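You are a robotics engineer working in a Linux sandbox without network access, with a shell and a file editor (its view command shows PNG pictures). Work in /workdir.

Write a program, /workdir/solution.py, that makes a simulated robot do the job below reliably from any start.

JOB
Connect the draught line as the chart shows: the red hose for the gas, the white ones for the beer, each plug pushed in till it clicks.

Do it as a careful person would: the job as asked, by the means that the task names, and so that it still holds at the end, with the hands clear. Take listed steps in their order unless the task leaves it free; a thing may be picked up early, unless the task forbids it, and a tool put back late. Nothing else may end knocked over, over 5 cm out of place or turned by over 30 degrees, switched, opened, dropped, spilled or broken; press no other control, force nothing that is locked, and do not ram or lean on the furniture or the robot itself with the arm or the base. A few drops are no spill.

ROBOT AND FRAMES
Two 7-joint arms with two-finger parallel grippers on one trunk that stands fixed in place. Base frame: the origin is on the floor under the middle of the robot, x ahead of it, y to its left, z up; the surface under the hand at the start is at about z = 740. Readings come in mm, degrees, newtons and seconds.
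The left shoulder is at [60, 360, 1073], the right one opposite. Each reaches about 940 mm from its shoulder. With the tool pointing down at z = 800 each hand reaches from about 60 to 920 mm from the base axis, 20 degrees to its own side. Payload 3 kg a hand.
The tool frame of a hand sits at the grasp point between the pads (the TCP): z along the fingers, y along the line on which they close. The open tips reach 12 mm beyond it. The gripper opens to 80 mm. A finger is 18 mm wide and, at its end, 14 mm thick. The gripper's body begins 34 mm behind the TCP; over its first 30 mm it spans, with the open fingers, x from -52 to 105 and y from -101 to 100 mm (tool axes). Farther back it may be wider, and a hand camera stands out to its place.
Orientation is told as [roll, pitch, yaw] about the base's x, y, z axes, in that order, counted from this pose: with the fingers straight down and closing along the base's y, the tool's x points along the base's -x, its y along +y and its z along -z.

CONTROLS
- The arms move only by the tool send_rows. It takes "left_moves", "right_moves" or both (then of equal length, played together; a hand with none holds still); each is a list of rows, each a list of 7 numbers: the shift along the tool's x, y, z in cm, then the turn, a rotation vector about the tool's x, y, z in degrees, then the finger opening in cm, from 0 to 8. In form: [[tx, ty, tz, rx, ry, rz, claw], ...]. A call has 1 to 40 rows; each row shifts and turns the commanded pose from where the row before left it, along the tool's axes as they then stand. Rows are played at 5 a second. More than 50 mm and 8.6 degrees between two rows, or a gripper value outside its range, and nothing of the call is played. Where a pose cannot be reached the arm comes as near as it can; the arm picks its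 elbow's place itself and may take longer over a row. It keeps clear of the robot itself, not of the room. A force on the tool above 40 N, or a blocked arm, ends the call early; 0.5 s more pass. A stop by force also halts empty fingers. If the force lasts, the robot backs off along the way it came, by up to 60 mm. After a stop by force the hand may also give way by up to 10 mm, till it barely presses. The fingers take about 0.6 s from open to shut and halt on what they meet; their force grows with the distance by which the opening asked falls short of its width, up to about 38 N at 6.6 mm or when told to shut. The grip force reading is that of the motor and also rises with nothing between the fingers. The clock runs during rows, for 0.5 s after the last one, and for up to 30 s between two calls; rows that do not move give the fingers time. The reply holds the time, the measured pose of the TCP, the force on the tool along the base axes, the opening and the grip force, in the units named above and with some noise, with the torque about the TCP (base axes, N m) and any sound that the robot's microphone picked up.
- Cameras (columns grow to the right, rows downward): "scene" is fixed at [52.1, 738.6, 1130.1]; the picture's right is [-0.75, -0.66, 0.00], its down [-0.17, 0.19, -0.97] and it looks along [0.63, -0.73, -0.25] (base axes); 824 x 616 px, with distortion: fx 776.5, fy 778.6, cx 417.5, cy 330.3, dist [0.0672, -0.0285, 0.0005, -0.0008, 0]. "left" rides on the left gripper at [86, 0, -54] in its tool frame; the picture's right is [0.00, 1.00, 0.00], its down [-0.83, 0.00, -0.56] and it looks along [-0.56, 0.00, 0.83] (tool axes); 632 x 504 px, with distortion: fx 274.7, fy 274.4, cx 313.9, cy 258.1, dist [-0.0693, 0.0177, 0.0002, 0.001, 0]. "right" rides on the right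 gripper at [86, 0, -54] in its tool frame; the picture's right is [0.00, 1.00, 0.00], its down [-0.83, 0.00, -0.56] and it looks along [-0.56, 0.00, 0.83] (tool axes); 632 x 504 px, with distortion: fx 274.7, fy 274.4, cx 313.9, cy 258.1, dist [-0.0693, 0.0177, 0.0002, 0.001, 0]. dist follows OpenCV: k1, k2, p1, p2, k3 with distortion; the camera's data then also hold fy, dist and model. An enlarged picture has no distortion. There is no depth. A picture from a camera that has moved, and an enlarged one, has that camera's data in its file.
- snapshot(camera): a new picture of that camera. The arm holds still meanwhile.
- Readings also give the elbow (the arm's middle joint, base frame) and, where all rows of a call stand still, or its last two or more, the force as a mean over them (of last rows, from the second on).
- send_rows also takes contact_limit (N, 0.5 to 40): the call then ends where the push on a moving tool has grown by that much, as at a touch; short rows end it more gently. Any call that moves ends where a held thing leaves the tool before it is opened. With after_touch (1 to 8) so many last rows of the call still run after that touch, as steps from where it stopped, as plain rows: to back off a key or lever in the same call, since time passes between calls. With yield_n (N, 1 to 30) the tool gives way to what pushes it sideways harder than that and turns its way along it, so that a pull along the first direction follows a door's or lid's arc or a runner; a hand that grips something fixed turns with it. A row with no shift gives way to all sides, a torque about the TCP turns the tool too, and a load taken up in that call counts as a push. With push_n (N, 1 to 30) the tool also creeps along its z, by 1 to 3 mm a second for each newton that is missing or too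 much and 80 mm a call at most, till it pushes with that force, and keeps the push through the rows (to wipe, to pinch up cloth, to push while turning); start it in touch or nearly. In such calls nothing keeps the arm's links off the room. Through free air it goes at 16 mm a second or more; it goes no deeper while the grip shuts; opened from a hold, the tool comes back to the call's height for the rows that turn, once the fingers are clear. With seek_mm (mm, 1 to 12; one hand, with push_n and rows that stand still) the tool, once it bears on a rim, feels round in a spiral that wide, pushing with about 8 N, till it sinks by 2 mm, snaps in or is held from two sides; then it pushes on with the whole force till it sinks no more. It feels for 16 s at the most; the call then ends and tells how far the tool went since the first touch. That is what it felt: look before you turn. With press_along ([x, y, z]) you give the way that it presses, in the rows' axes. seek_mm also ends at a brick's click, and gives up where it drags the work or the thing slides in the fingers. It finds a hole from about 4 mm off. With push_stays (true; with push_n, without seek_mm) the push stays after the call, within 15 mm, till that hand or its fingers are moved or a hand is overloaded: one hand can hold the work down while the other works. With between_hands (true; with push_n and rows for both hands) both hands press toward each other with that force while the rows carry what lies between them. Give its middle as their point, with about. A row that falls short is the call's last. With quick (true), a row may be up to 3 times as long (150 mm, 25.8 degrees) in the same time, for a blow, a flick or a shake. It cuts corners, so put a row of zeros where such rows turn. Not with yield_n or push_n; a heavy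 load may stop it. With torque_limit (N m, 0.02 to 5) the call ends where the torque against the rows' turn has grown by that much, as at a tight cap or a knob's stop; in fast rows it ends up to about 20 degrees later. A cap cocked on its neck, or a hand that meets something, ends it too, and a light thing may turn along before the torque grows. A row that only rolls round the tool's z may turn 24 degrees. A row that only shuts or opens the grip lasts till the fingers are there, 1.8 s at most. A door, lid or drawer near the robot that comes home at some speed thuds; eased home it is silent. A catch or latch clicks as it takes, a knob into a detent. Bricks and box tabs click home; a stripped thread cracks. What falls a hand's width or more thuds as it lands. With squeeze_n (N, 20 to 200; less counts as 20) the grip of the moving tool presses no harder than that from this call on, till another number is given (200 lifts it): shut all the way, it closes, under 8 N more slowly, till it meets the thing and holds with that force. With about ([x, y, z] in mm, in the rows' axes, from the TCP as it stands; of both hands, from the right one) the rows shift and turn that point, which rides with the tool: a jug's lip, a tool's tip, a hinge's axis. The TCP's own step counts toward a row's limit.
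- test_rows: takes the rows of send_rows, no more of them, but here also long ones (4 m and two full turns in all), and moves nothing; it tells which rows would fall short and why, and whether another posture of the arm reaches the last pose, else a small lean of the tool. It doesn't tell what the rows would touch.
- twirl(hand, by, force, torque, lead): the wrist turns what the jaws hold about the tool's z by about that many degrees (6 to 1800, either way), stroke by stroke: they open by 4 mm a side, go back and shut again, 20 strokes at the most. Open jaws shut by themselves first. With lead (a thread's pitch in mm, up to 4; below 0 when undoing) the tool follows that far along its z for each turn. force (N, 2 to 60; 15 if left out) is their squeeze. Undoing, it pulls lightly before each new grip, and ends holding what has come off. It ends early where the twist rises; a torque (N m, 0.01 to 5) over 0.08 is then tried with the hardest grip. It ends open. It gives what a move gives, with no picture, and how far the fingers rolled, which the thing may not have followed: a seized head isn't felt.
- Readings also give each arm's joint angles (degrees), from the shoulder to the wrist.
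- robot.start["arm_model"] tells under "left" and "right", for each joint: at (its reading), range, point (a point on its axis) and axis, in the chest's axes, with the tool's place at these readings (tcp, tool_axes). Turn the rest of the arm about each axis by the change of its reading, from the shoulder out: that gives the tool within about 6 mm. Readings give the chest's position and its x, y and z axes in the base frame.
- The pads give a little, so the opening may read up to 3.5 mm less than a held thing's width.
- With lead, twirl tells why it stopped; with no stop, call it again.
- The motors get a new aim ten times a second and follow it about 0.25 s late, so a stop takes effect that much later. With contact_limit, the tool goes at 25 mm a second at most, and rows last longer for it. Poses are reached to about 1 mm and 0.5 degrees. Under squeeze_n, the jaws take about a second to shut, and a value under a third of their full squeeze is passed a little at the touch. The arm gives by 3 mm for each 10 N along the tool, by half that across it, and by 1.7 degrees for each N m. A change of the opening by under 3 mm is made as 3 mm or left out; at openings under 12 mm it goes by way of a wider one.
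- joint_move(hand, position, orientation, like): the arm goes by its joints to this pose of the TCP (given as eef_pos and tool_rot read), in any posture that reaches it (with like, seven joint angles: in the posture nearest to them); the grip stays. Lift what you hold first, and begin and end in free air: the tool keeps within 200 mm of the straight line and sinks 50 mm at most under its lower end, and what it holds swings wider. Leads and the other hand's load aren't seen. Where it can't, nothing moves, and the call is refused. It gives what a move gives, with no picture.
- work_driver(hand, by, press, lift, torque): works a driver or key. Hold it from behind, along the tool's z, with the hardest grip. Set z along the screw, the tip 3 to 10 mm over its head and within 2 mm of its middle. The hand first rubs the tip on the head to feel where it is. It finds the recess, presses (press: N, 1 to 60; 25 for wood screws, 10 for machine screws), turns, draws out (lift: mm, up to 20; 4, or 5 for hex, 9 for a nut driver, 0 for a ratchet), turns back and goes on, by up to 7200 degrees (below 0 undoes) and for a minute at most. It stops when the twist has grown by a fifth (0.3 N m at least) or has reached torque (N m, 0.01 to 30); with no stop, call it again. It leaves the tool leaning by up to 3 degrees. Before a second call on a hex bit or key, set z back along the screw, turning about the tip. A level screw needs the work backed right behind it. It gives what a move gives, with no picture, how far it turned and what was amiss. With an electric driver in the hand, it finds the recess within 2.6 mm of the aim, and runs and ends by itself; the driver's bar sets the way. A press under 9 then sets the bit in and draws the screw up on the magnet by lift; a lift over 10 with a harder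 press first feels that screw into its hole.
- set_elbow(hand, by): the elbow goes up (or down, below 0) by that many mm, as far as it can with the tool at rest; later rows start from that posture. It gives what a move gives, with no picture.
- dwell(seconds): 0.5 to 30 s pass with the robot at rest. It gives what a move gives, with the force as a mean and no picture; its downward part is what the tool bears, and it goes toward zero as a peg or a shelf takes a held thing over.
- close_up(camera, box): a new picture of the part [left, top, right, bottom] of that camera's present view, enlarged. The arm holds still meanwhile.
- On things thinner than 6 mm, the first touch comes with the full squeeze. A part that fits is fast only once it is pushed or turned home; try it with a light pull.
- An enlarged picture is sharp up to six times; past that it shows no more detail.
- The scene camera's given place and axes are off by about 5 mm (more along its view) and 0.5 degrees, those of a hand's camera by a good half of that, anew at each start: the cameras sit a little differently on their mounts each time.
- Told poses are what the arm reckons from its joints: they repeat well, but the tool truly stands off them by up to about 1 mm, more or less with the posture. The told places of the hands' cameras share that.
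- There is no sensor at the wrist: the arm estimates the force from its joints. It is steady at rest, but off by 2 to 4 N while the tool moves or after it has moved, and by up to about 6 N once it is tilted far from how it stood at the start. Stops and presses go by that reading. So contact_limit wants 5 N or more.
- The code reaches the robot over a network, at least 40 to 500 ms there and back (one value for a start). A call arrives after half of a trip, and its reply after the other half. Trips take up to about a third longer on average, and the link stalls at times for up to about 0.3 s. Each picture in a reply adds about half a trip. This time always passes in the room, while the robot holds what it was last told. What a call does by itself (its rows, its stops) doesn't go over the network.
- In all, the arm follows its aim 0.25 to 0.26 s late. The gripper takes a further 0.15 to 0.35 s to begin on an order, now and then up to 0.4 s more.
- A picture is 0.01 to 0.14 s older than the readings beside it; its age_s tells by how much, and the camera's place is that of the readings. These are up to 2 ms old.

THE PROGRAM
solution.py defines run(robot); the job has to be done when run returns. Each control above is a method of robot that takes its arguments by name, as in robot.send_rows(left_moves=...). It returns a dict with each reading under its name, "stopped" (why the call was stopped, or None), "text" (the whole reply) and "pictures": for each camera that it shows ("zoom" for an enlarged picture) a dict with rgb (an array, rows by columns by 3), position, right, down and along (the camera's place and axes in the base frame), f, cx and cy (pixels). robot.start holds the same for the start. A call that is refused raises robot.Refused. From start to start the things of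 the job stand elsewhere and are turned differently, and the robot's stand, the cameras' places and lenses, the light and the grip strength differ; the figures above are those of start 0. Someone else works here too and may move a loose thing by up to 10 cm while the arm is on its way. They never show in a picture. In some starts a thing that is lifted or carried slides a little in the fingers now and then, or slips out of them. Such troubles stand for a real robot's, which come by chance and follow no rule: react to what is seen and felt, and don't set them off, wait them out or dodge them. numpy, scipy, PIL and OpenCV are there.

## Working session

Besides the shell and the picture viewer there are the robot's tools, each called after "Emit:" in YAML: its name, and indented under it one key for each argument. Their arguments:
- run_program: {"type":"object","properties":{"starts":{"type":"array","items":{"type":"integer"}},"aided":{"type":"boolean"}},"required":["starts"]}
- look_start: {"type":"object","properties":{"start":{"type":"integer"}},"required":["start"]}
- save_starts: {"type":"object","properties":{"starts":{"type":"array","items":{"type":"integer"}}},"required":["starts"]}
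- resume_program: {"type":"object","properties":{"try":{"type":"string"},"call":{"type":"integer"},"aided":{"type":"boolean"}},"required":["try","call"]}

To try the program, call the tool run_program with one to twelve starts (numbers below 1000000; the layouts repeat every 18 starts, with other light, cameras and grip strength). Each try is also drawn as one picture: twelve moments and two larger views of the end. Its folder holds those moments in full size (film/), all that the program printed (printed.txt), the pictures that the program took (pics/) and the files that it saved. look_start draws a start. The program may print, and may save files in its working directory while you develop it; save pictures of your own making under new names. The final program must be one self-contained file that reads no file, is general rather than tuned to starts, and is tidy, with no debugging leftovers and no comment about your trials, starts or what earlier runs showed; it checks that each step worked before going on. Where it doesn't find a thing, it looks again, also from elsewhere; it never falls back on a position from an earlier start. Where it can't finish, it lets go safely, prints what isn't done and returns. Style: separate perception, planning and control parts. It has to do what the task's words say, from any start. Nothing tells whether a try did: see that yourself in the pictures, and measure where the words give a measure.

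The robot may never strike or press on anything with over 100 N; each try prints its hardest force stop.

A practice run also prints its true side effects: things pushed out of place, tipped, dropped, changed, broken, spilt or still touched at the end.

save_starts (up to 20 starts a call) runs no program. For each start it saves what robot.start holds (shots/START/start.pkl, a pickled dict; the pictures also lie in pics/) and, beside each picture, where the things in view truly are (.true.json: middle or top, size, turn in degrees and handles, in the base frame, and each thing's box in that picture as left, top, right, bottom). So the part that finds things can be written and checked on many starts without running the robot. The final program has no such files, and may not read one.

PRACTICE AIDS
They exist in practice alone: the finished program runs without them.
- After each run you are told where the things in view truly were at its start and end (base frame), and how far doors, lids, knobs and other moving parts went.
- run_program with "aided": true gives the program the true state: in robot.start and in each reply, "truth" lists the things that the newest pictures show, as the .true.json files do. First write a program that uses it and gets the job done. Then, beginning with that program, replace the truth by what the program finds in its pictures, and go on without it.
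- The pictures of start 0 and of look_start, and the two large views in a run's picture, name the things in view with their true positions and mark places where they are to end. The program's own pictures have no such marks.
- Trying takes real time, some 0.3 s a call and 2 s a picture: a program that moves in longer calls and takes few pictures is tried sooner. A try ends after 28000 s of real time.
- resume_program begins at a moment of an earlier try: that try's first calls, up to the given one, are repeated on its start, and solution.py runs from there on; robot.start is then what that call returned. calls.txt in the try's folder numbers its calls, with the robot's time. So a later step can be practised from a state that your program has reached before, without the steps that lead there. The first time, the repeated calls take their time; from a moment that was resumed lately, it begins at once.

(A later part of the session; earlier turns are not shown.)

```bash
cd /workdir && sed -n 520,810p parts/30_planning.py
```

```text
            targets = np.where(pinned[..., None], (places + ahead[..., None] * heading(yaws))[..., :2], targets)
            from_hand = np.maximum(STATIONS[links] - STATIONS, STATIONS - STATIONS[links + 1])
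            lying[engaged] = ramp(from_hand / LIFT[kind] ** 0.3, 40, 60)
        for link in self.seated:
            pinned[..., link:link + 2] = True
            lying *= ramp(np.abs(STATIONS - STATIONS[max(link, 1)]), 150, 300)
        history = slide(self.chain, (lying + 0.01) * FRICTION, pinned, targets, walls, STIFFNESS * springiness)
        return history, lying > 0.3, (np.linalg.norm(history - targets, axis=3) * pinned)[4:].max(axis=(0, 2))

    def peril(self, chains):
        """Cost of the hose's lying near an edge or near the things at the side."""
        left, inside = self.scene.area[2], self.scene.inside(chains)
        return (edge_cost(inside[..., self.plug_nodes].min(axis=-1)) + np.maximum(-inside, 0).sum(axis=-1) / 150
                + 0.7 * ramp(chains[..., self.plug_nodes, 1].max(axis=-1), left - 40, left - 5)
                + 0.3 * ramp(chains[..., 1].max(axis=-1), left - 20, left - 3))

    def shove_cost(self, history, lying):
        """Cost of running into other hoses; a loose one is shoved along, maybe toward an edge."""
        steps = np.diff(history, axis=0)
        touching = (self.to_lying(history[1:]) < 12) & lying
        cost = (np.linalg.norm(steps, axis=3) * touching * np.where(self.plug_nodes, 0.006, 0.0003)).sum(axis=(0, 2))
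        for other, distance in self.movable.items():
            gaps = distance(history)
            meets = (gaps[1:] < np.minimum(gaps[:-1], 12)) & lying & (self.plug_nodes | (gaps[0].min() > 8))
            shoves = (steps * np.logical_or.accumulate(meets)[..., None]).sum(axis=0)
            shove = shoves[np.arange(len(shoves)), np.linalg.norm(shoves, axis=2).argmax(axis=1)]
            ends = np.array([end.centre[:2] for end in other.ends if end])
            before, after = (edge_cost(self.scene.inside(ends + by).min(axis=-1) - 20) for by in (0, shove[:, None]))
            cost += np.linalg.norm(shove, axis=1) / 120 + np.maximum(after - before, 0)
        return cost

    def dragged(self, grips, places, yaws, springiness):
        """The chains that moves along the bench leave, and the cost of what the hose does on the way."""
        history, lying, too_short = self.simulate(grips, places, yaws, springiness)
        history = np.r_[np.broadcast_to(self.chain, history[:1].shape), history]
        peril, bends = self.peril(history), np.abs(np.diff(link_yaws(history[::4])))
        cost = (peril.max(axis=0) - peril[0] + self.shove_cost(history, lying) + 2 * BLOCKED * ramp(too_short, 2, 6)
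                + BLOCKED * ramp(bends.max(axis=(0, 2)), 55, 100) ** 2
                + 2.0 * self.covered(self.chain) * ramp(self.to_upper(places).min(axis=1), 25, 8))
        if grips[0].kind == PULL:       # a hose that is wound round the fingers would be lifted with them
            at_hand = np.abs(np.arange(len(LINKS) - 1) + 0.5 - [[grip.link] for grip in grips]) < 2
            cost += 1.5 * ramp((bends[STEPS // 4] * at_hand).sum(axis=1), 80, 140)
        return history[-1], cost

    def hoisted(self, grips, goals, springiness):
        """The chains that hoisting leaves, and the cost of their landing on something."""
        turn = np.diff(link_yaws(self.chain)).sum()
        turns = np.sign([-turn if grip.link else turn for grip in grips]) * (188 - 12 * springiness)
        yaws = goals[:, 2] + [plug_poses(self.chain, grip.link)[2] - grip.start[2] for grip in grips]
        tips = goals[:, :2] + np.array([[PLUG_TIP + grip.back] for grip in grips]) * heading(yaws)[:, :2]
        chains = laid_down(tips, yaws, turns)
        balls = BALL_SHARES @ chains
        touch_down = (BALL_STATIONS < 60) | (BALL_STATIONS > STATIONS[-1] - 110)
        walls = np.minimum(self.scene.face_x - balls[..., 0], self.scene.area[2] - balls[..., 1]).min(axis=1)
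        cost = (BLOCKED * ramp(self.to_lying(balls[:, touch_down]).min(axis=1), 26, 8) + shortfall(walls, 40, 15)
                + 2.0 * ramp(self.to_hanging(balls).min(axis=1), 25, 5) + BLOCKED * ramp(np.abs(yaws), 110, 140))
        return np.where([[[grip.link > 0]] for grip in grips], chains[:, ::-1], chains), cost

    def hand_cost(self, grips, places, axes, yaws):
        """Cost of the hand's own way: its length, its room and the strain on the arm."""
        kind = grips[0].kind
        cost = np.linalg.norm(np.diff(places, axis=1), axis=2).sum(axis=1) / 1500 + np.abs(np.diff(yaws)).sum(axis=1) / 800
        for side, arm in self.arms.items():
            rows = [k for k, grip in enumerate(grips) if grip.side == side]
            cost[rows] += 0.5 * strain_cost(arm.strain(places[rows], axes[rows], yaws[rows]).max(axis=1))
        places, axes, yaws = places[:, 1::2], axes[:, 1::2], yaws[:, 1::2]
        gaps = self.scene.firm_gap(places, axes)
        cost += 0.5 * ramp(gaps, 20, 4).mean(axis=1) + BARRED * (gaps.min(axis=1) < 3)
        if kind == INSERT:
            tips = places[..., 0] + np.array([[PLUG_TIP + grip.back] for grip in grips]) * heading(yaws)[..., 0]
            return cost + 2.0 * ramp(tips[:, 3:].max(axis=1), self.scene.face_x - RUN_UP + 3, self.scene.face_x - 15)
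        fingers = (finger_box(max(grip.opening for grip in grips)),)
        cost += shortfall(gap_to_balls(fingers, places, axes, self.fixed).min(axis=1), 8, -2, BARRED)
        if kind == RAKE:
            return cost + 0.6 * ramp(gap_to_balls((CAMERA_BOX,), places, axes, self.others).min(axis=1), 3, -5)
        ends, tilts = np.c_[places[:, -1, :2], yaws[:, -1]], np.array([grip.tilt for grip in grips])
        return cost + self.room_cost(ends, tilts, PLUG_OPENING, np.zeros((0, 4)))

    # How it can go on

    def plug_cost(self, chains, link, port, second):
        """Least cost of taking up a plug from where the model puts it, which is only roughly right."""
        return np.min([costs for _, _, costs in self.plug_options(chains, link, port, second, spare=20.0)], axis=0)

    def hoist_cost(self, chains):
        return BLOCKED * self.covered(chains) + np.min(
            [self.room_cost(plug_poses(chains, link), 0.0, PLUG_OPENING, chain_balls(chains, link), spare=30.0)
             for link in self.loose], axis=0)

    def second_cost(self, grips, chains):
        """Cost of getting at the other plug once the first is in."""
        cost = np.zeros(len(grips))
        for link, port in {(grip.link, grip.port) for grip in grips}:
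            rows = [k for k, grip in enumerate(grips) if (grip.link, grip.port) == (link, port)]
            best = self.plug_cost(chains[rows], PLUG_LINKS[link == 0], MATE_OF[port], True)
            to_face = self.scene.face_x - chains[rows, 0 if link else -1, 0]
            cost[rows] = np.minimum(best, 2.2 + 0.2 * best) + 2.0 * ramp(to_face, 60, 10)
        return cost

    def goal_cost(self, chains):
        """Cost of plugging in a hose that is left like that."""
        if self.seated:
            return self.plug_cost(chains, *self.loose, *self.ports, True)
        costs = []
        for link, port in itertools.product(self.loose, self.ports):
            poses, socket = plug_poses(chains, link), self.scene.sockets[port]
            toward_mate = np.sign(self.scene.sockets[MATE_OF[port]][1] - socket[1])
            later = self.plug_cost(chains, PLUG_LINKS[link == 0], MATE_OF[port], True)
            off = poses - [socket[0] - 130, socket[1] + 50 * toward_mate, 0.0]
            costs.append(self.plug_cost(chains, link, port, False) + 0.3 * np.minimum(later, BLOCKED)
                         + np.linalg.norm(off / [150, 150, 100], axis=1))
        return np.min(costs, axis=0) + 0.3 * self.overlap(chains)

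    def overlap(self, chains):
        """Cost of leaving the hose on a loose one."""
        near = [ramp(distance(BALL_SHARES @ chains), 22, 6) for distance in self.movable.values()]
        return sum(0.8 * n.max(axis=1) + 0.03 * n.sum(axis=1) for n in near)

    def outlook(self, grips, chains):
        """Cost of going on from where each move leaves the hose."""
        kind = grips[0].kind
        if kind == INSERT and self.seated:
            return 0.0
        cost = self.peril(chains) * (1.0 if kind == HOIST else 0.5) + 2.5 * ramp(self_gap(chains), 24, 8)
        if kind == INSERT:
            return cost + self.second_cost(grips, chains) + self.covered(self.chain) * self.covered(chains)
        if kind == HOIST:
            return cost + self.goal_cost(chains)
        direct = self.goal_cost(chains) + self.covered(chains)
        return cost + (direct if self.seated else np.minimum(direct, 1.5 + self.hoist_cost(chains)))

    # The search

    def judge(self, trials, springiness):
        """The cost of each (grip, controls) and the chain that it leaves."""
        grips, controls = [grip for grip, _ in trials], np.array([controls for _, controls in trials])
        kind = grips[0].kind
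        places, axes, yaws = path_poses(controls, [g.tilt for g in grips], [g.roll for g in grips], LIFT[kind])
        if kind == HOIST:
            chains, cost = self.hoisted(grips, controls[:, 3], springiness)
        else:
            chains, cost = self.dragged(grips, places, yaws, springiness)
        return (cost + [grip.cost for grip in grips] + self.hand_cost(grips, places, axes, yaws)
                + self.outlook(grips, chains)), chains

    def varied(self, grip, controls, amount):
        spread = np.array([30, 0, 0] if grip.kind == RAKE else [60, 70, 35])
        if grip.kind == INSERT:
            return controls + amount * self.random.normal(0, np.outer([0, 1, 1, 0], spread))
        bulge = np.outer([0, 0.3, 0.3, 0], spread) * (grip.kind != RAKE)
        return controls + amount * (np.outer(np.linspace(0, 1, 4), self.random.normal(0, spread)) + self.random.normal(0, bulge))

    def first_guess(self, grip):
        if grip.kind == HOIST:
            front, right, left = self.scene.area
            goal = self.random.uniform([front + 30, right + 50, -110], [self.scene.face_x - 70, left - 70, 110])
            controls = np.linspace(grip.start, goal + Z * (grip.start[2] - plug_poses(self.chain, grip.link)[2]), 4)
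            controls[1:3, 0] = self.scene.face_x - 170
            return controls
        if grip.kind == INSERT:
            goal = np.r_[socket_pose(self.scene.sockets[grip.port], grip.port, grip.roll, -RUN_UP)[0][:2], 0.0]
            controls = np.linspace(grip.start, goal, 4) - np.outer([0, 30, 30, 0], X)
        else:
            controls = np.linspace(grip.start, grip.start - (60 if grip.kind == RAKE else 20) * X, 4)
        return self.varied(grip, controls, self.random.uniform(0.3, 1.3))

    def reachable(self, grip, controls):
        poses = [(*floor_poses(grip.start, grip.tilt), grip.start[2]),
                 *zip(*path_poses(controls, grip.tilt, grip.roll, LIFT[grip.kind], steps=2))]
        if grip.kind == INSERT:
            poses.append((*socket_pose(self.scene.sockets[grip.port], grip.port, grip.roll, HOME + 6), 0.0))
        else:
            poses.append((*floor_poses(controls[3], grip.tilt), controls[3, 2]))
        return all(self.arms[grip.side].posture(*pose)[1] < 2 for pose in poses)

    def search(self, grips, draws, amounts):
        """Moves with the grips, best first: random curves, then variations of the best by `amounts`."""
        def failures(grip):
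            return sum(side == grip.side and np.linalg.norm(start - grip.start) < 15 for side, start in self.failed)

        grips = [replace(grip, cost=grip.cost + 0.7 * failures(grip) ** 2) for grip in grips if grip.cost < 2 * BLOCKED]
        if not grips:
            return []
        chance = np.exp(-2.0 * np.array([grip.cost for grip in grips]))
        drawn = [grips[k] for k in self.random.choice(len(grips), draws, p=chance / chance.sum())]
        trials = [(grip, self.first_guess(grip)) for grip in drawn]
        for amount in (*amounts, None):
            best = [trials[k] for k in np.argsort(self.judge(trials, 1.0)[0])[:draws // 12]]
            trials = best + [(grip, self.varied(grip, controls, amount)) for grip, controls in best for _ in range(6) if amount]
        costs, chains = self.judge(best * 3, np.repeat([1.0, 0.6, 1.6], len(best)))
        costs = costs.reshape(3, -1).mean(axis=0)
        return [Move(self.hose, *best[k], costs[k], chains[k]) for k in np.argsort(costs) if costs[k] < BARRED]

    def first_reachable(self, moves, count):
        return list(itertools.islice((move for move in moves if self.reachable(move.grip, move.controls)), count))

    def insertions(self):
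        return self.first_reachable(self.search(self.insert_grips(), 48 if self.seated else 120, (0.4, 0.2)), 1)

    def shifts(self):
        """The best hoists, and unless those are easy, pulls and rakes."""
        moves = []
        if not self.seated:
            grips = self.plug_grips(HOIST, 1.5 * BLOCKED * bool(self.hose.beneath))
            moves = self.first_reachable(self.search(grips, 720, (0.4, 0.25, 0.15)), 3)
        if not moves or moves[0].grip.cost > 1.0:
            grips = itertools.chain(self.plug_grips(PULL), self.stretch_grips())
            others = self.search(grips, 240, (0.45, 0.25)) + self.search(self.rake_grips(), 96, (0.5,))
            moves += self.first_reachable(sorted(others, key=lambda move: move.cost), 3)
        return moves

    def sequel_cost(self, move):
        """Cost of the best insertion after a shift."""
        later = copy.copy(self)
        later.chain = move.outcome
        if move.grip.kind == HOIST:
            later.to_upper = plan_view()
        return min([sequel.cost for sequel in later.search(later.insert_grips(), 36, (0.3,))] + [BLOCKED + 0.5])


class Clearer(Planner):
    """Searches for the best move that takes a loose hose off the others and out of the way of `line`."""

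    def goal_cost(self, chains):
        return 0.5 * fencing(self.scene, self.line, chains) + 2.0 * self.overlap(chains) + self.hoist_cost(chains)


def open_tasks(scene):
    """(hose, line, delay) for each way of going on.

    A begun hose comes first. The lines cross, and plugs lie freest if they are laid from the right.
    """
    def middle(line):
        return np.mean([scene.sockets[port][1] for port in line])

    for colour in ("red", "white"):
        lines = sorted((tuple(line) for c, *line in CHART if c == colour), key=middle)
        fresh = [line for line in lines if not set(line) & set(scene.taken)]
        for hose in (hose for hose in scene.hoses if hose.colour == colour):
            if not hose.ports:
                yield from ((hose, line, 6.0 + 2.5 * k) for k, line in enumerate(fresh))
            elif len(hose.ports) == 1 and MATE_OF[hose.ports[0]] not in scene.taken:
                yield hose, next(line for line in lines if hose.ports[0] in line), 0.0


def choose_move(scene, arms, failed, spent, random):
    """The best next move: with a hose whose turn it is, or with one that is in the way of that.

    `spent` counts the moves toward each line since the last click: they make a risky insertion,
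    or another line, more welcome.
    """
    def hindrances(hose, line):
        """The cost of going on with each other loose hose where it is."""
        return {other: fencing(scene, line, chain_of(other)) + 2 * BLOCKED * (other in hose.beneath)
                for other in scene.hoses if other is not hose and not other.ports}

    def least_cost(task):
        hose, line, delay = task
        return delay + 0.6 * spent[line] + 1.0 + sum(min(cost, 4.0) for cost in hindrances(hose, line).values())

    def offers(hose, line):
        """(cost, move) of the ways to get on with a hose."""
        planner, hindering = Planner(scene, hose, line, arms, failed, random), hindrances(hose, line)
        if not planner.ports:
            return []
        shift_cost = 0.2 + 0.4 * spent[line]
        unsure = hose.ports and hose.colour == "white" and hose.certainty < 6 - spent[line]
        found = [] if unsure else [(move.cost, move) for move in planner.insertions()]
        if not found or found[0][0] > 1.2 + shift_cost:
            found += [(move.cost + shift_cost + planner.sequel_cost(move), move) for move in planner.shifts()]
        for other, cost in hindering.items():
            if cost > 4.0:
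                found += [(move.cost + shift_cost + 3.5 - cost, move)
                          for move in Clearer(scene, other, line, arms, failed, random).shifts()]
        return [(cost + sum(hindering.values()), move) for cost, move in found]

    best = None
    for hose, line, delay in sorted(open_tasks(scene), key=least_cost):
        if best and best.cost < least_cost((hose, line, delay)) + 0.5:
            break
        for cost, move in offers(hose, line):
            move = replace(move, cost=cost + delay + 0.6 * spent[line], line=line)
            best = move if best is None or move.cost < best.cost else best
    return best
```

```bash
cd /workdir && cat parts/40_control.py parts/50_job.py
```

```text
# ---------------------------------------------------------------------------------------------
# Control
# ---------------------------------------------------------------------------------------------

CAMERA_MOUNT = np.array([86.0, 0.0, -54.0, 0.0, 0.0, 0.0])
HOVER_Z = BENCH_Z + 250
PUSH = 28.0


class Hand:
    """One arm with its gripper and camera. Rows count from the pose last told, which is kept here."""

    def __init__(self, robot, side):
        self.robot, self.side = robot, side
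        self.arm = Arm(robot.start, side)
        self.mount = CAMERA_MOUNT
        self.clicked = False
        self.note(robot.start)
        self.aim, self.opening = (self.position, self.axes), 80.0
        self.lens = robot.start["pictures"][side]
        self.lens_axes = {key: self.axes.T @ self.lens[key] for key in ("right", "down", "along")}
        self.parked = False

    def note(self, reply):
        self.position = np.array(reply[self.side + "_eef_pos"], float)
        self.axes = Rotation.from_euler("xyz", reply[self.side + "_tool_rot"], degrees=True).as_matrix() @ FINGERS_DOWN
        self.width = reply[self.side + "_grip_width"]
        self.clicked |= any(line.startswith("heard") and ("snap" in line or "click" in line)
                            for line in reply["text"].splitlines())

    def rows_through(self, poses, step, turn):
        place, axes = self.aim
        rows = []
        for goal, goal_axes in poses:
            whole = Rotation.from_matrix(axes.T @ goal_axes).as_rotvec(degrees=True)
            count = int(max(1, np.ceil(np.linalg.norm(goal - place) / step), np.ceil(np.linalg.norm(whole) / turn)))
            for _ in range(count):
                rows.append([*(axes.T @ (goal - place) / count / 10), *(whole / count), self.opening / 10])
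                axes = axes @ Rotation.from_rotvec(whole / count, degrees=True).as_matrix()
            place = goal
        return np.array(rows).tolist()

    def send(self, rows, **options):
        """Play rows; returns whether they ran to their end."""
        self.parked = False
        for first in range(0, len(rows), 40):
            reply = self.robot.send_rows(**{self.side + "_moves": rows[first:first + 40]}, **options)
            self.note(reply)
            place, axes = self.aim
            for row in rows[first:first + 40]:
                place = place + 10 * axes @ row[:3]
                axes = axes @ Rotation.from_rotvec(row[3:6], degrees=True).as_matrix()
            short = np.linalg.norm(place - self.position) > 4 or np.trace(axes.T @ self.axes) < 2.995
            self.aim = (self.position, self.axes) if reply["stopped"] or short or "push_n" in options else (place, axes)
            if reply["stopped"] or short and "push_n" not in options:
                return False
        return True

    def move(self, *poses, step=40.0, turn=8.0, **options):
        return self.send(self.rows_through(poses, step, turn), **options)

    def shift(self, offset, **options):
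        return self.move((self.aim[0] + offset, self.aim[1]), **options)

    def in_reach(self, *poses):
        rows = self.rows_through(poses, 1000.0, 90.0)
        return "fall short" not in self.robot.test_rows(**{self.side + "_moves": rows})["text"]

    def grip(self, opening):
        self.opening = opening
        self.send([[0, 0, 0, 0, 0, 0, opening / 10]] * 2)

    def push(self, seek):
        """Press toward the appliances, feeling round by `seek` mm for the socket."""
        self.send([[0, 0, 0, 0, 0, 0, self.opening / 10]] * 5, push_n=PUSH, seek_mm=seek,
                  press_along=(self.axes.T @ X).tolist())

    def rise(self):
        if self.position[2] < HOVER_Z - 5:
            self.shift((HOVER_Z - self.aim[0][2]) * Z)

    def jump(self, place, axes, yaw):
        """Go to a pose high above the bench, in the posture that suits that yaw."""
        self.parked = False
        posture, _ = self.arm.posture(place, axes, yaw)
        angles = Rotation.from_matrix(axes @ FINGERS_DOWN).as_euler("xyz", degrees=True)
        try:
            self.note(self.robot.joint_move(hand=self.side, position=place.tolist(), orientation=angles.tolist(),
                                            like=posture.tolist()))
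        except self.robot.Refused as refusal:
            raise Trouble(f"the {self.side} hand cannot get there: {refusal}") from None
        if np.linalg.norm(self.position - place) > 5:
            self.aim = (self.position, self.axes)
            raise Trouble(f"the {self.side} hand stopped on its way")
        self.aim = (place, axes)

    def park(self):
        if not self.parked:
            self.rise()
            self.jump(np.array([350.0, -480.0 * self.arm.sign, BENCH_Z + 380]), FINGERS_DOWN, 0.0)
            self.parked = True

    def place_camera(self, eye, yaw, tilt, roll=0.0):
        axes = hand_axes(yaw, tilt, roll)
        self.jump(eye - axes @ self.mount[:3], axes, yaw)

    def look(self, points=None):
        """A picture; with `points`, an enlarged one of the part that holds them."""
        if points is None:
            reply = self.robot.snapshot(camera=self.side)
        else:
            lens = dict(self.lens, **{key: self.axes @ axis for key, axis in self.lens_axes.items()})
            uv = View(lens, self.position, self.axes, self.mount).project(points)
            size = np.array(self.lens["rgb"].shape[1::-1])
            low = np.clip(uv.min(axis=0), 0, size - 60)
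            high = np.clip(uv.max(axis=0), low + 60, size)
            reply = self.robot.close_up(camera=self.side, box=np.r_[low, high].astype(int).tolist())
        return View(next(iter(reply["pictures"].values())), self.position, self.axes, self.mount)

    def look_round(self, point, reach):
        return self.look(point + np.c_[grid((-reach, reach), (-reach, reach)), np.zeros(4)])


def hover(hand, grip, height):
    """Bring the upright, open hand over the place of a grip."""
    hand.jump(np.r_[grip.start[:2], HOVER_Z], hand_axes(grip.start[2]), grip.start[2])
    hand.opening = grip.opening
    if not hand.shift((BENCH_Z + height - HOVER_Z) * Z):
        raise Trouble("the place is out of reach")


def aim_at_plug(hand, move):
    """Look at the plug from two heights; returns the pose in which to grip it and how high it is propped."""
    grip, colour = move.grip, move.hose.colour
    seen = move.hose.ends[grip.link > 0]

    def grip_pose(plug):
        middle = plug.centre - grip.back * heading(plug.yaw)
        return floor_poses(np.r_[middle[:2], grip.start[2] + wrap(plug.yaw - seen.yaw)], grip.tilt)

    hover(hand, grip, 140)
    views = [hand.look_round(seen.centre, 40)]
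    plug, contrast = fit_plug(views, colour, seen, 8)
    if contrast < 0.7 or abs(plug.yaw - seen.yaw) > 15:
        raise Trouble("the plug is not where it was")
    place, axes = grip_pose(plug)
    if not hand.move((place + 55 * Z, axes), step=20):
        raise Trouble("the plug is out of reach")
    views.append(hand.look_round(plug.centre, 30))
    plug, contrast = fit_plug(views, colour, plug, 2)
    if contrast < 0.55:
        raise Trouble("the plug has moved or does not lie flat")
    return grip_pose(plug), plug.centre[2] - BENCH_Z - PLUG_RADIUS


def aim_at_stretch(hand, move):
    """Look along the stretch of hose from close by; returns the pose in which to grip it."""
    grip = move.grip
    hover(hand, grip, 80)
    spot = move.hose.points[np.linalg.norm(move.hose.points[:, :2] - grip.start[:2], axis=1).argmin()]
    spot = np.r_[grip.start[:2], spot[2]]
    shift, contrast = find_stretch(hand.look_round(spot, 35), move.hose.colour, spot, grip.start[2])
    if contrast < 0.6:
        raise Trouble("the hose is not where it was")
    place, axes = floor_poses(grip.start, 0.0)
    return place + shift * heading(grip.start[2] + 90), axes


def aim_at_rake(hand, move):
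    """See from close by that the hose still lies as it did; returns the pose in which to begin raking."""
    grip, points = move.grip, move.hose.points
    hover(hand, grip, 140)
    k = np.linalg.norm(points[1:-1, :2] - grip.start[:2], axis=1).argmin() + 1
    view = hand.look_round(points[k], 35)
    shift, contrast = find_stretch(view, move.hose.colour, points[k], yaw_of(points[k + 1] - points[k - 1]))
    if contrast < 0.5 or abs(shift) > 4:
        raise Trouble("the hose is not where it was")
    place, axes = floor_poses(grip.start, grip.tilt)
    if not hand.move((np.r_[place[:2], hand.aim[0][2]], axes)):
        raise Trouble("the place is out of reach")
    return place, axes


def aim(hand, move):
    """The pose in which the move begins, and how high a plug there is propped off the bench."""
    grip = move.grip
    if grip.on_plug:
        return aim_at_plug(hand, move)
    return (aim_at_stretch(hand, move) if grip.kind == PULL else aim_at_rake(hand, move)), 0.0


def lower(hand, place, axes):
    """Lower the open fingers to the bench."""
    hand.move((np.r_[place[:2], place[2] + 50], axes), step=20)
    if not hand.move((place, axes), step=10, contact_limit=9) and hand.position[2] > place[2] + 1.5:
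        raise Trouble("the fingers met something")


def check_hold(hand, grip):
    wanted = 2 * (PLUG_RADIUS if grip.on_plug else HOSE_RADIUS)
    if not wanted - 3.5 < hand.width < wanted + 2.5:
        raise Trouble(f"the fingers are {hand.width:.0f} mm apart, not {wanted:.0f}")


def pick_route(hand, scene, move, first):
    """A route for the move that the arm can play, at best one that leaves the wrist unwound."""
    grip, ending, proof = move.grip, [], []
    if grip.kind == INSERT:
        place, axes = socket_pose(scene.sockets[grip.port], grip.port, grip.roll, HOME + 4)
        ending, proof = [(place, axes)], [(place - 60 * X, axes), (place - 60 * X + 40 * Z, FINGERS_DOWN)]
    for extra in (ending + proof, ending):
        for route in routes(scene, move, hand.arm):
            if hand.in_reach(first, *route, *extra):
                return route
    raise Trouble("the move is out of reach")


def carry(hand, route, grip):
    """Take the hose along the route, feeling for snags unless it hangs free."""
    feeling = {"contact_limit": 14}
    if not (hand.move(route[0], step=18, **feeling)
            and hand.move(*route[1:], step=15, turn=6, **({} if grip.kind == HOIST else feeling))):
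        raise Trouble("the hose has caught on something or slipped")


def plug_in(hand, socket, grip, too_high):
    """Push the plug in hand into the socket till it clicks; the hand holds it `too_high` by so much."""
    def pose(depth):
        place, axes = socket_pose(socket, grip.port, grip.roll, depth)
        return place + too_high * Z, axes

    hand.clicked = False
    for seek in (5, 9):
        hand.move(pose(-20), step=15, contact_limit=20)
        hand.move(pose(-3), step=10, contact_limit=8)
        check_hold(hand, grip)
        hand.push(seek)
        if not hand.clicked and hand.position[0] > pose(6)[0][0]:
            hand.shift((pose(HOME + 9)[0][0] - hand.position[0]) * X, step=1.2, contact_limit=34)
        if hand.clicked:
            hand.grip(PLUG_OPENING)
            hand.shift(-50 * hand.axes[:, 2], step=15)
            return
    raise Trouble("the plug does not click")


def carry_back(hand, route):
    """Take what is still in hand back along the route."""
    if hand.width > 2:
        nearest = np.argmin([np.linalg.norm(place - hand.position) + 50 * np.linalg.norm(axes - hand.axes)
                             for place, axes in route])
        hand.move(*route[nearest::-1], step=18, turn=7, contact_limit=20)


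def let_go(hand, grip):
    """Put down what the hand still holds, and rise."""
    if hand.opening == 0:
        if hand.width > 2:
            hand.shift((floor_height(grip.tilt) + 3 - hand.aim[0][2]) * Z, step=10, contact_limit=8)
        hand.grip(grip.opening)
    if hand.position[2] < BENCH_Z + 40 and not hand.shift(50 * Z, step=12, contact_limit=12):
        hand.shift(-20 * Z, step=10, contact_limit=8)       # hooked: make room and try again
        hand.grip(min(grip.opening + 20, 80.0))
    hand.rise()


# ---------------------------------------------------------------------------------------------
# The job
# ---------------------------------------------------------------------------------------------

# Views of the sockets, as for the right hand: offset along the row, distance, yaw, tilt, roll.
SOCKET_VIEWS = ((-20, 270, 0, 25, 0), (-50, 260, -30, 22, 0), (110, 260, 0, 28, 0),
                (80, 280, 35, 22, 0), (100, 280, 0, 12, 22), (0, 280, 0, 12, -22))
ROW_LENGTH = 340.0          # roughly, from the filter to the middle of the other half of the row
MOST_MOVES = 50


class Job:
    def __init__(self, robot):
        self.hands = {side: Hand(robot, side) for side in ("left", "right")}
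        self.hand = self.hands["right"]
        self.random = np.random.default_rng(0)
        self.sockets = {}       # as each arm reckons them
        self.clicked = []       # the ports in which a plug has clicked
        self.scene = None

    def use(self, side):
        """Make that hand the working one; the other gets out of its way."""
        self.hands["left" if side == "right" else "right"].park()
        self.hand = self.hands[side]
        self.hand.rise()
        return self.hand

    def find_sockets(self):
        for x, y in ((450, -150), (520, -60), (420, -260), (450, -150)):
            try:
                hand = self.use("right")
                hand.jump(np.array([x, y, BENCH_Z + 340.0]), FINGERS_DOWN, 0.0)
                rough = find_filter(hand.look())
                if rough is None:
                    raise Trouble("the filter is not in view")
                views = {side: self.view_sockets(side, rough) for side in ("right", "left")}
                self.sockets, mounts = measure_sockets(views, {s: h.mount for s, h in self.hands.items()}, rough[0])
            except Trouble as trouble:
                print("Looking again:", trouble)
            else:
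                for side, hand in self.hands.items():
                    hand.mount = mounts[side]
                return
        raise Trouble("the sockets were not found")

    def view_sockets(self, side, rough):
        hand, views = self.use(side), []
        sign = hand.arm.sign
        for offset, distance, yaw, tilt, roll in SOCKET_VIEWS:
            target = np.array([rough[0], rough[1] + ROW_LENGTH * (side == "left") + sign * offset, BENCH_Z + 50])
            sight = hand_axes(sign * yaw, tilt, sign * roll) @ [-0.45, 0.0, 0.893]
            hand.place_camera(target - distance * sight, sign * yaw, tilt, sign * roll)
            views.append(hand.look())
        return views

    def survey(self, aside=0.0):
        """Look down on the bench and trace the hoses."""
        hand = self.use(self.hand.side)
        sockets = self.sockets[hand.side]
        places = np.array(list(sockets.values()))
        face_x, middle = places[:, 0].mean(), (places[:, 1].min() + places[:, 1].max()) / 2
        hand.place_camera(np.array([face_x - 215, middle + aside, BENCH_Z + 420]), 0.0, -8.0)
        tiles = [hand.look(np.c_[grid((face_x - 340, face_x + 25), middle + np.array(ys)), np.full(4, BENCH_Z)])
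                 for ys in ((-385, 12), (-12, 390))]
        bench = BenchMap(tiles, face_x, (middle - 395, middle + 395))
        area = self.scene.area if self.scene else bench.free_area()
        seated = [seated_end(port, sockets[port]) for port in self.clicked]
        seated = [end for end in seated if bench.holds_plug(end, COLOUR_OF[end.port])]
        hoses = []
        for colour in ("red", "white"):
            ends = [end for end in seated if COLOUR_OF[end.port] == colour] + find_plugs(bench, colour, seated)
            hoses += trace_hoses(bench, colour, ends, area, self.scene.hoses if self.scene else [])
        note_crossings(bench, hoses)
        self.scene = Scene(sockets, area, hoses, tuple(end.port for end in seated), find_strays(bench, hoses, area))

    def missing(self):
        """The lines of the chart that the last look does not show as connected."""
        if self.scene is None:
            return [ports for _, *ports in CHART]
        astray = {port for hose in self.scene.hoses for port in hose.ports
                  if hose.certainty > 10 and len(hose.ports) == 2 and MATE_OF[port] not in hose.ports}
        return [ports for _, *ports in CHART if not set(ports) <= set(self.scene.taken) - astray]

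    def carry_out(self, move):
        grip = move.grip
        hand = self.use(grip.side)
        try:
            (place, axes), propped = aim(hand, move)
            route = pick_route(hand, self.scene, move, (place, axes))
            lower(hand, place, axes)
            too_high = hand.position[2] - place[2] - 0.7 * np.clip(propped, 0.0, 6.0)
            if grip.kind != RAKE:
                hand.grip(0.0)
                check_hold(hand, grip)
            try:
                carry(hand, route, grip)
                if grip.kind == INSERT:
                    plug_in(hand, self.sockets[grip.side][grip.port], grip, too_high)
                    self.clicked = [port for port in self.clicked if port != grip.port] + [grip.port]
            except Trouble:
                carry_back(hand, route)
                raise
        finally:
            let_go(hand, grip)

    def connect(self):
        arms = {side: hand.arm for side, hand in self.hands.items()}
        failed, spent, idle = [], Counter(), 0
        for _ in range(MOST_MOVES):
            self.survey(aside=(0, 70, -70, 130, -130)[idle])
            if not self.missing():
                return
            move = choose_move(self.scene, arms, failed, spent, self.random)
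            idle = 0 if move else idle + 1
            if idle == 5:
                return
            if move:
                spent[move.line] += 1
                try:
                    self.carry_out(move)
                except Trouble as trouble:
                    print("Trying anew:", trouble)
                    failed.append((move.grip.side, move.grip.start))
                else:
                    if move.grip.kind == INSERT:
                        spent.clear()

    def finish(self):
        for hand in self.hands.values():
            hand.park()


def run(robot):
    job = Job(robot)
    try:
        job.find_sockets()
        job.connect()
    except (Trouble, robot.Refused) as trouble:
        print("Giving up:", trouble)
    job.finish()
    missing = job.missing()
    for first, second in missing:
        print(f"Not done: {first} to {second}")
    if not missing:
        print("All four lines are connected.")
```

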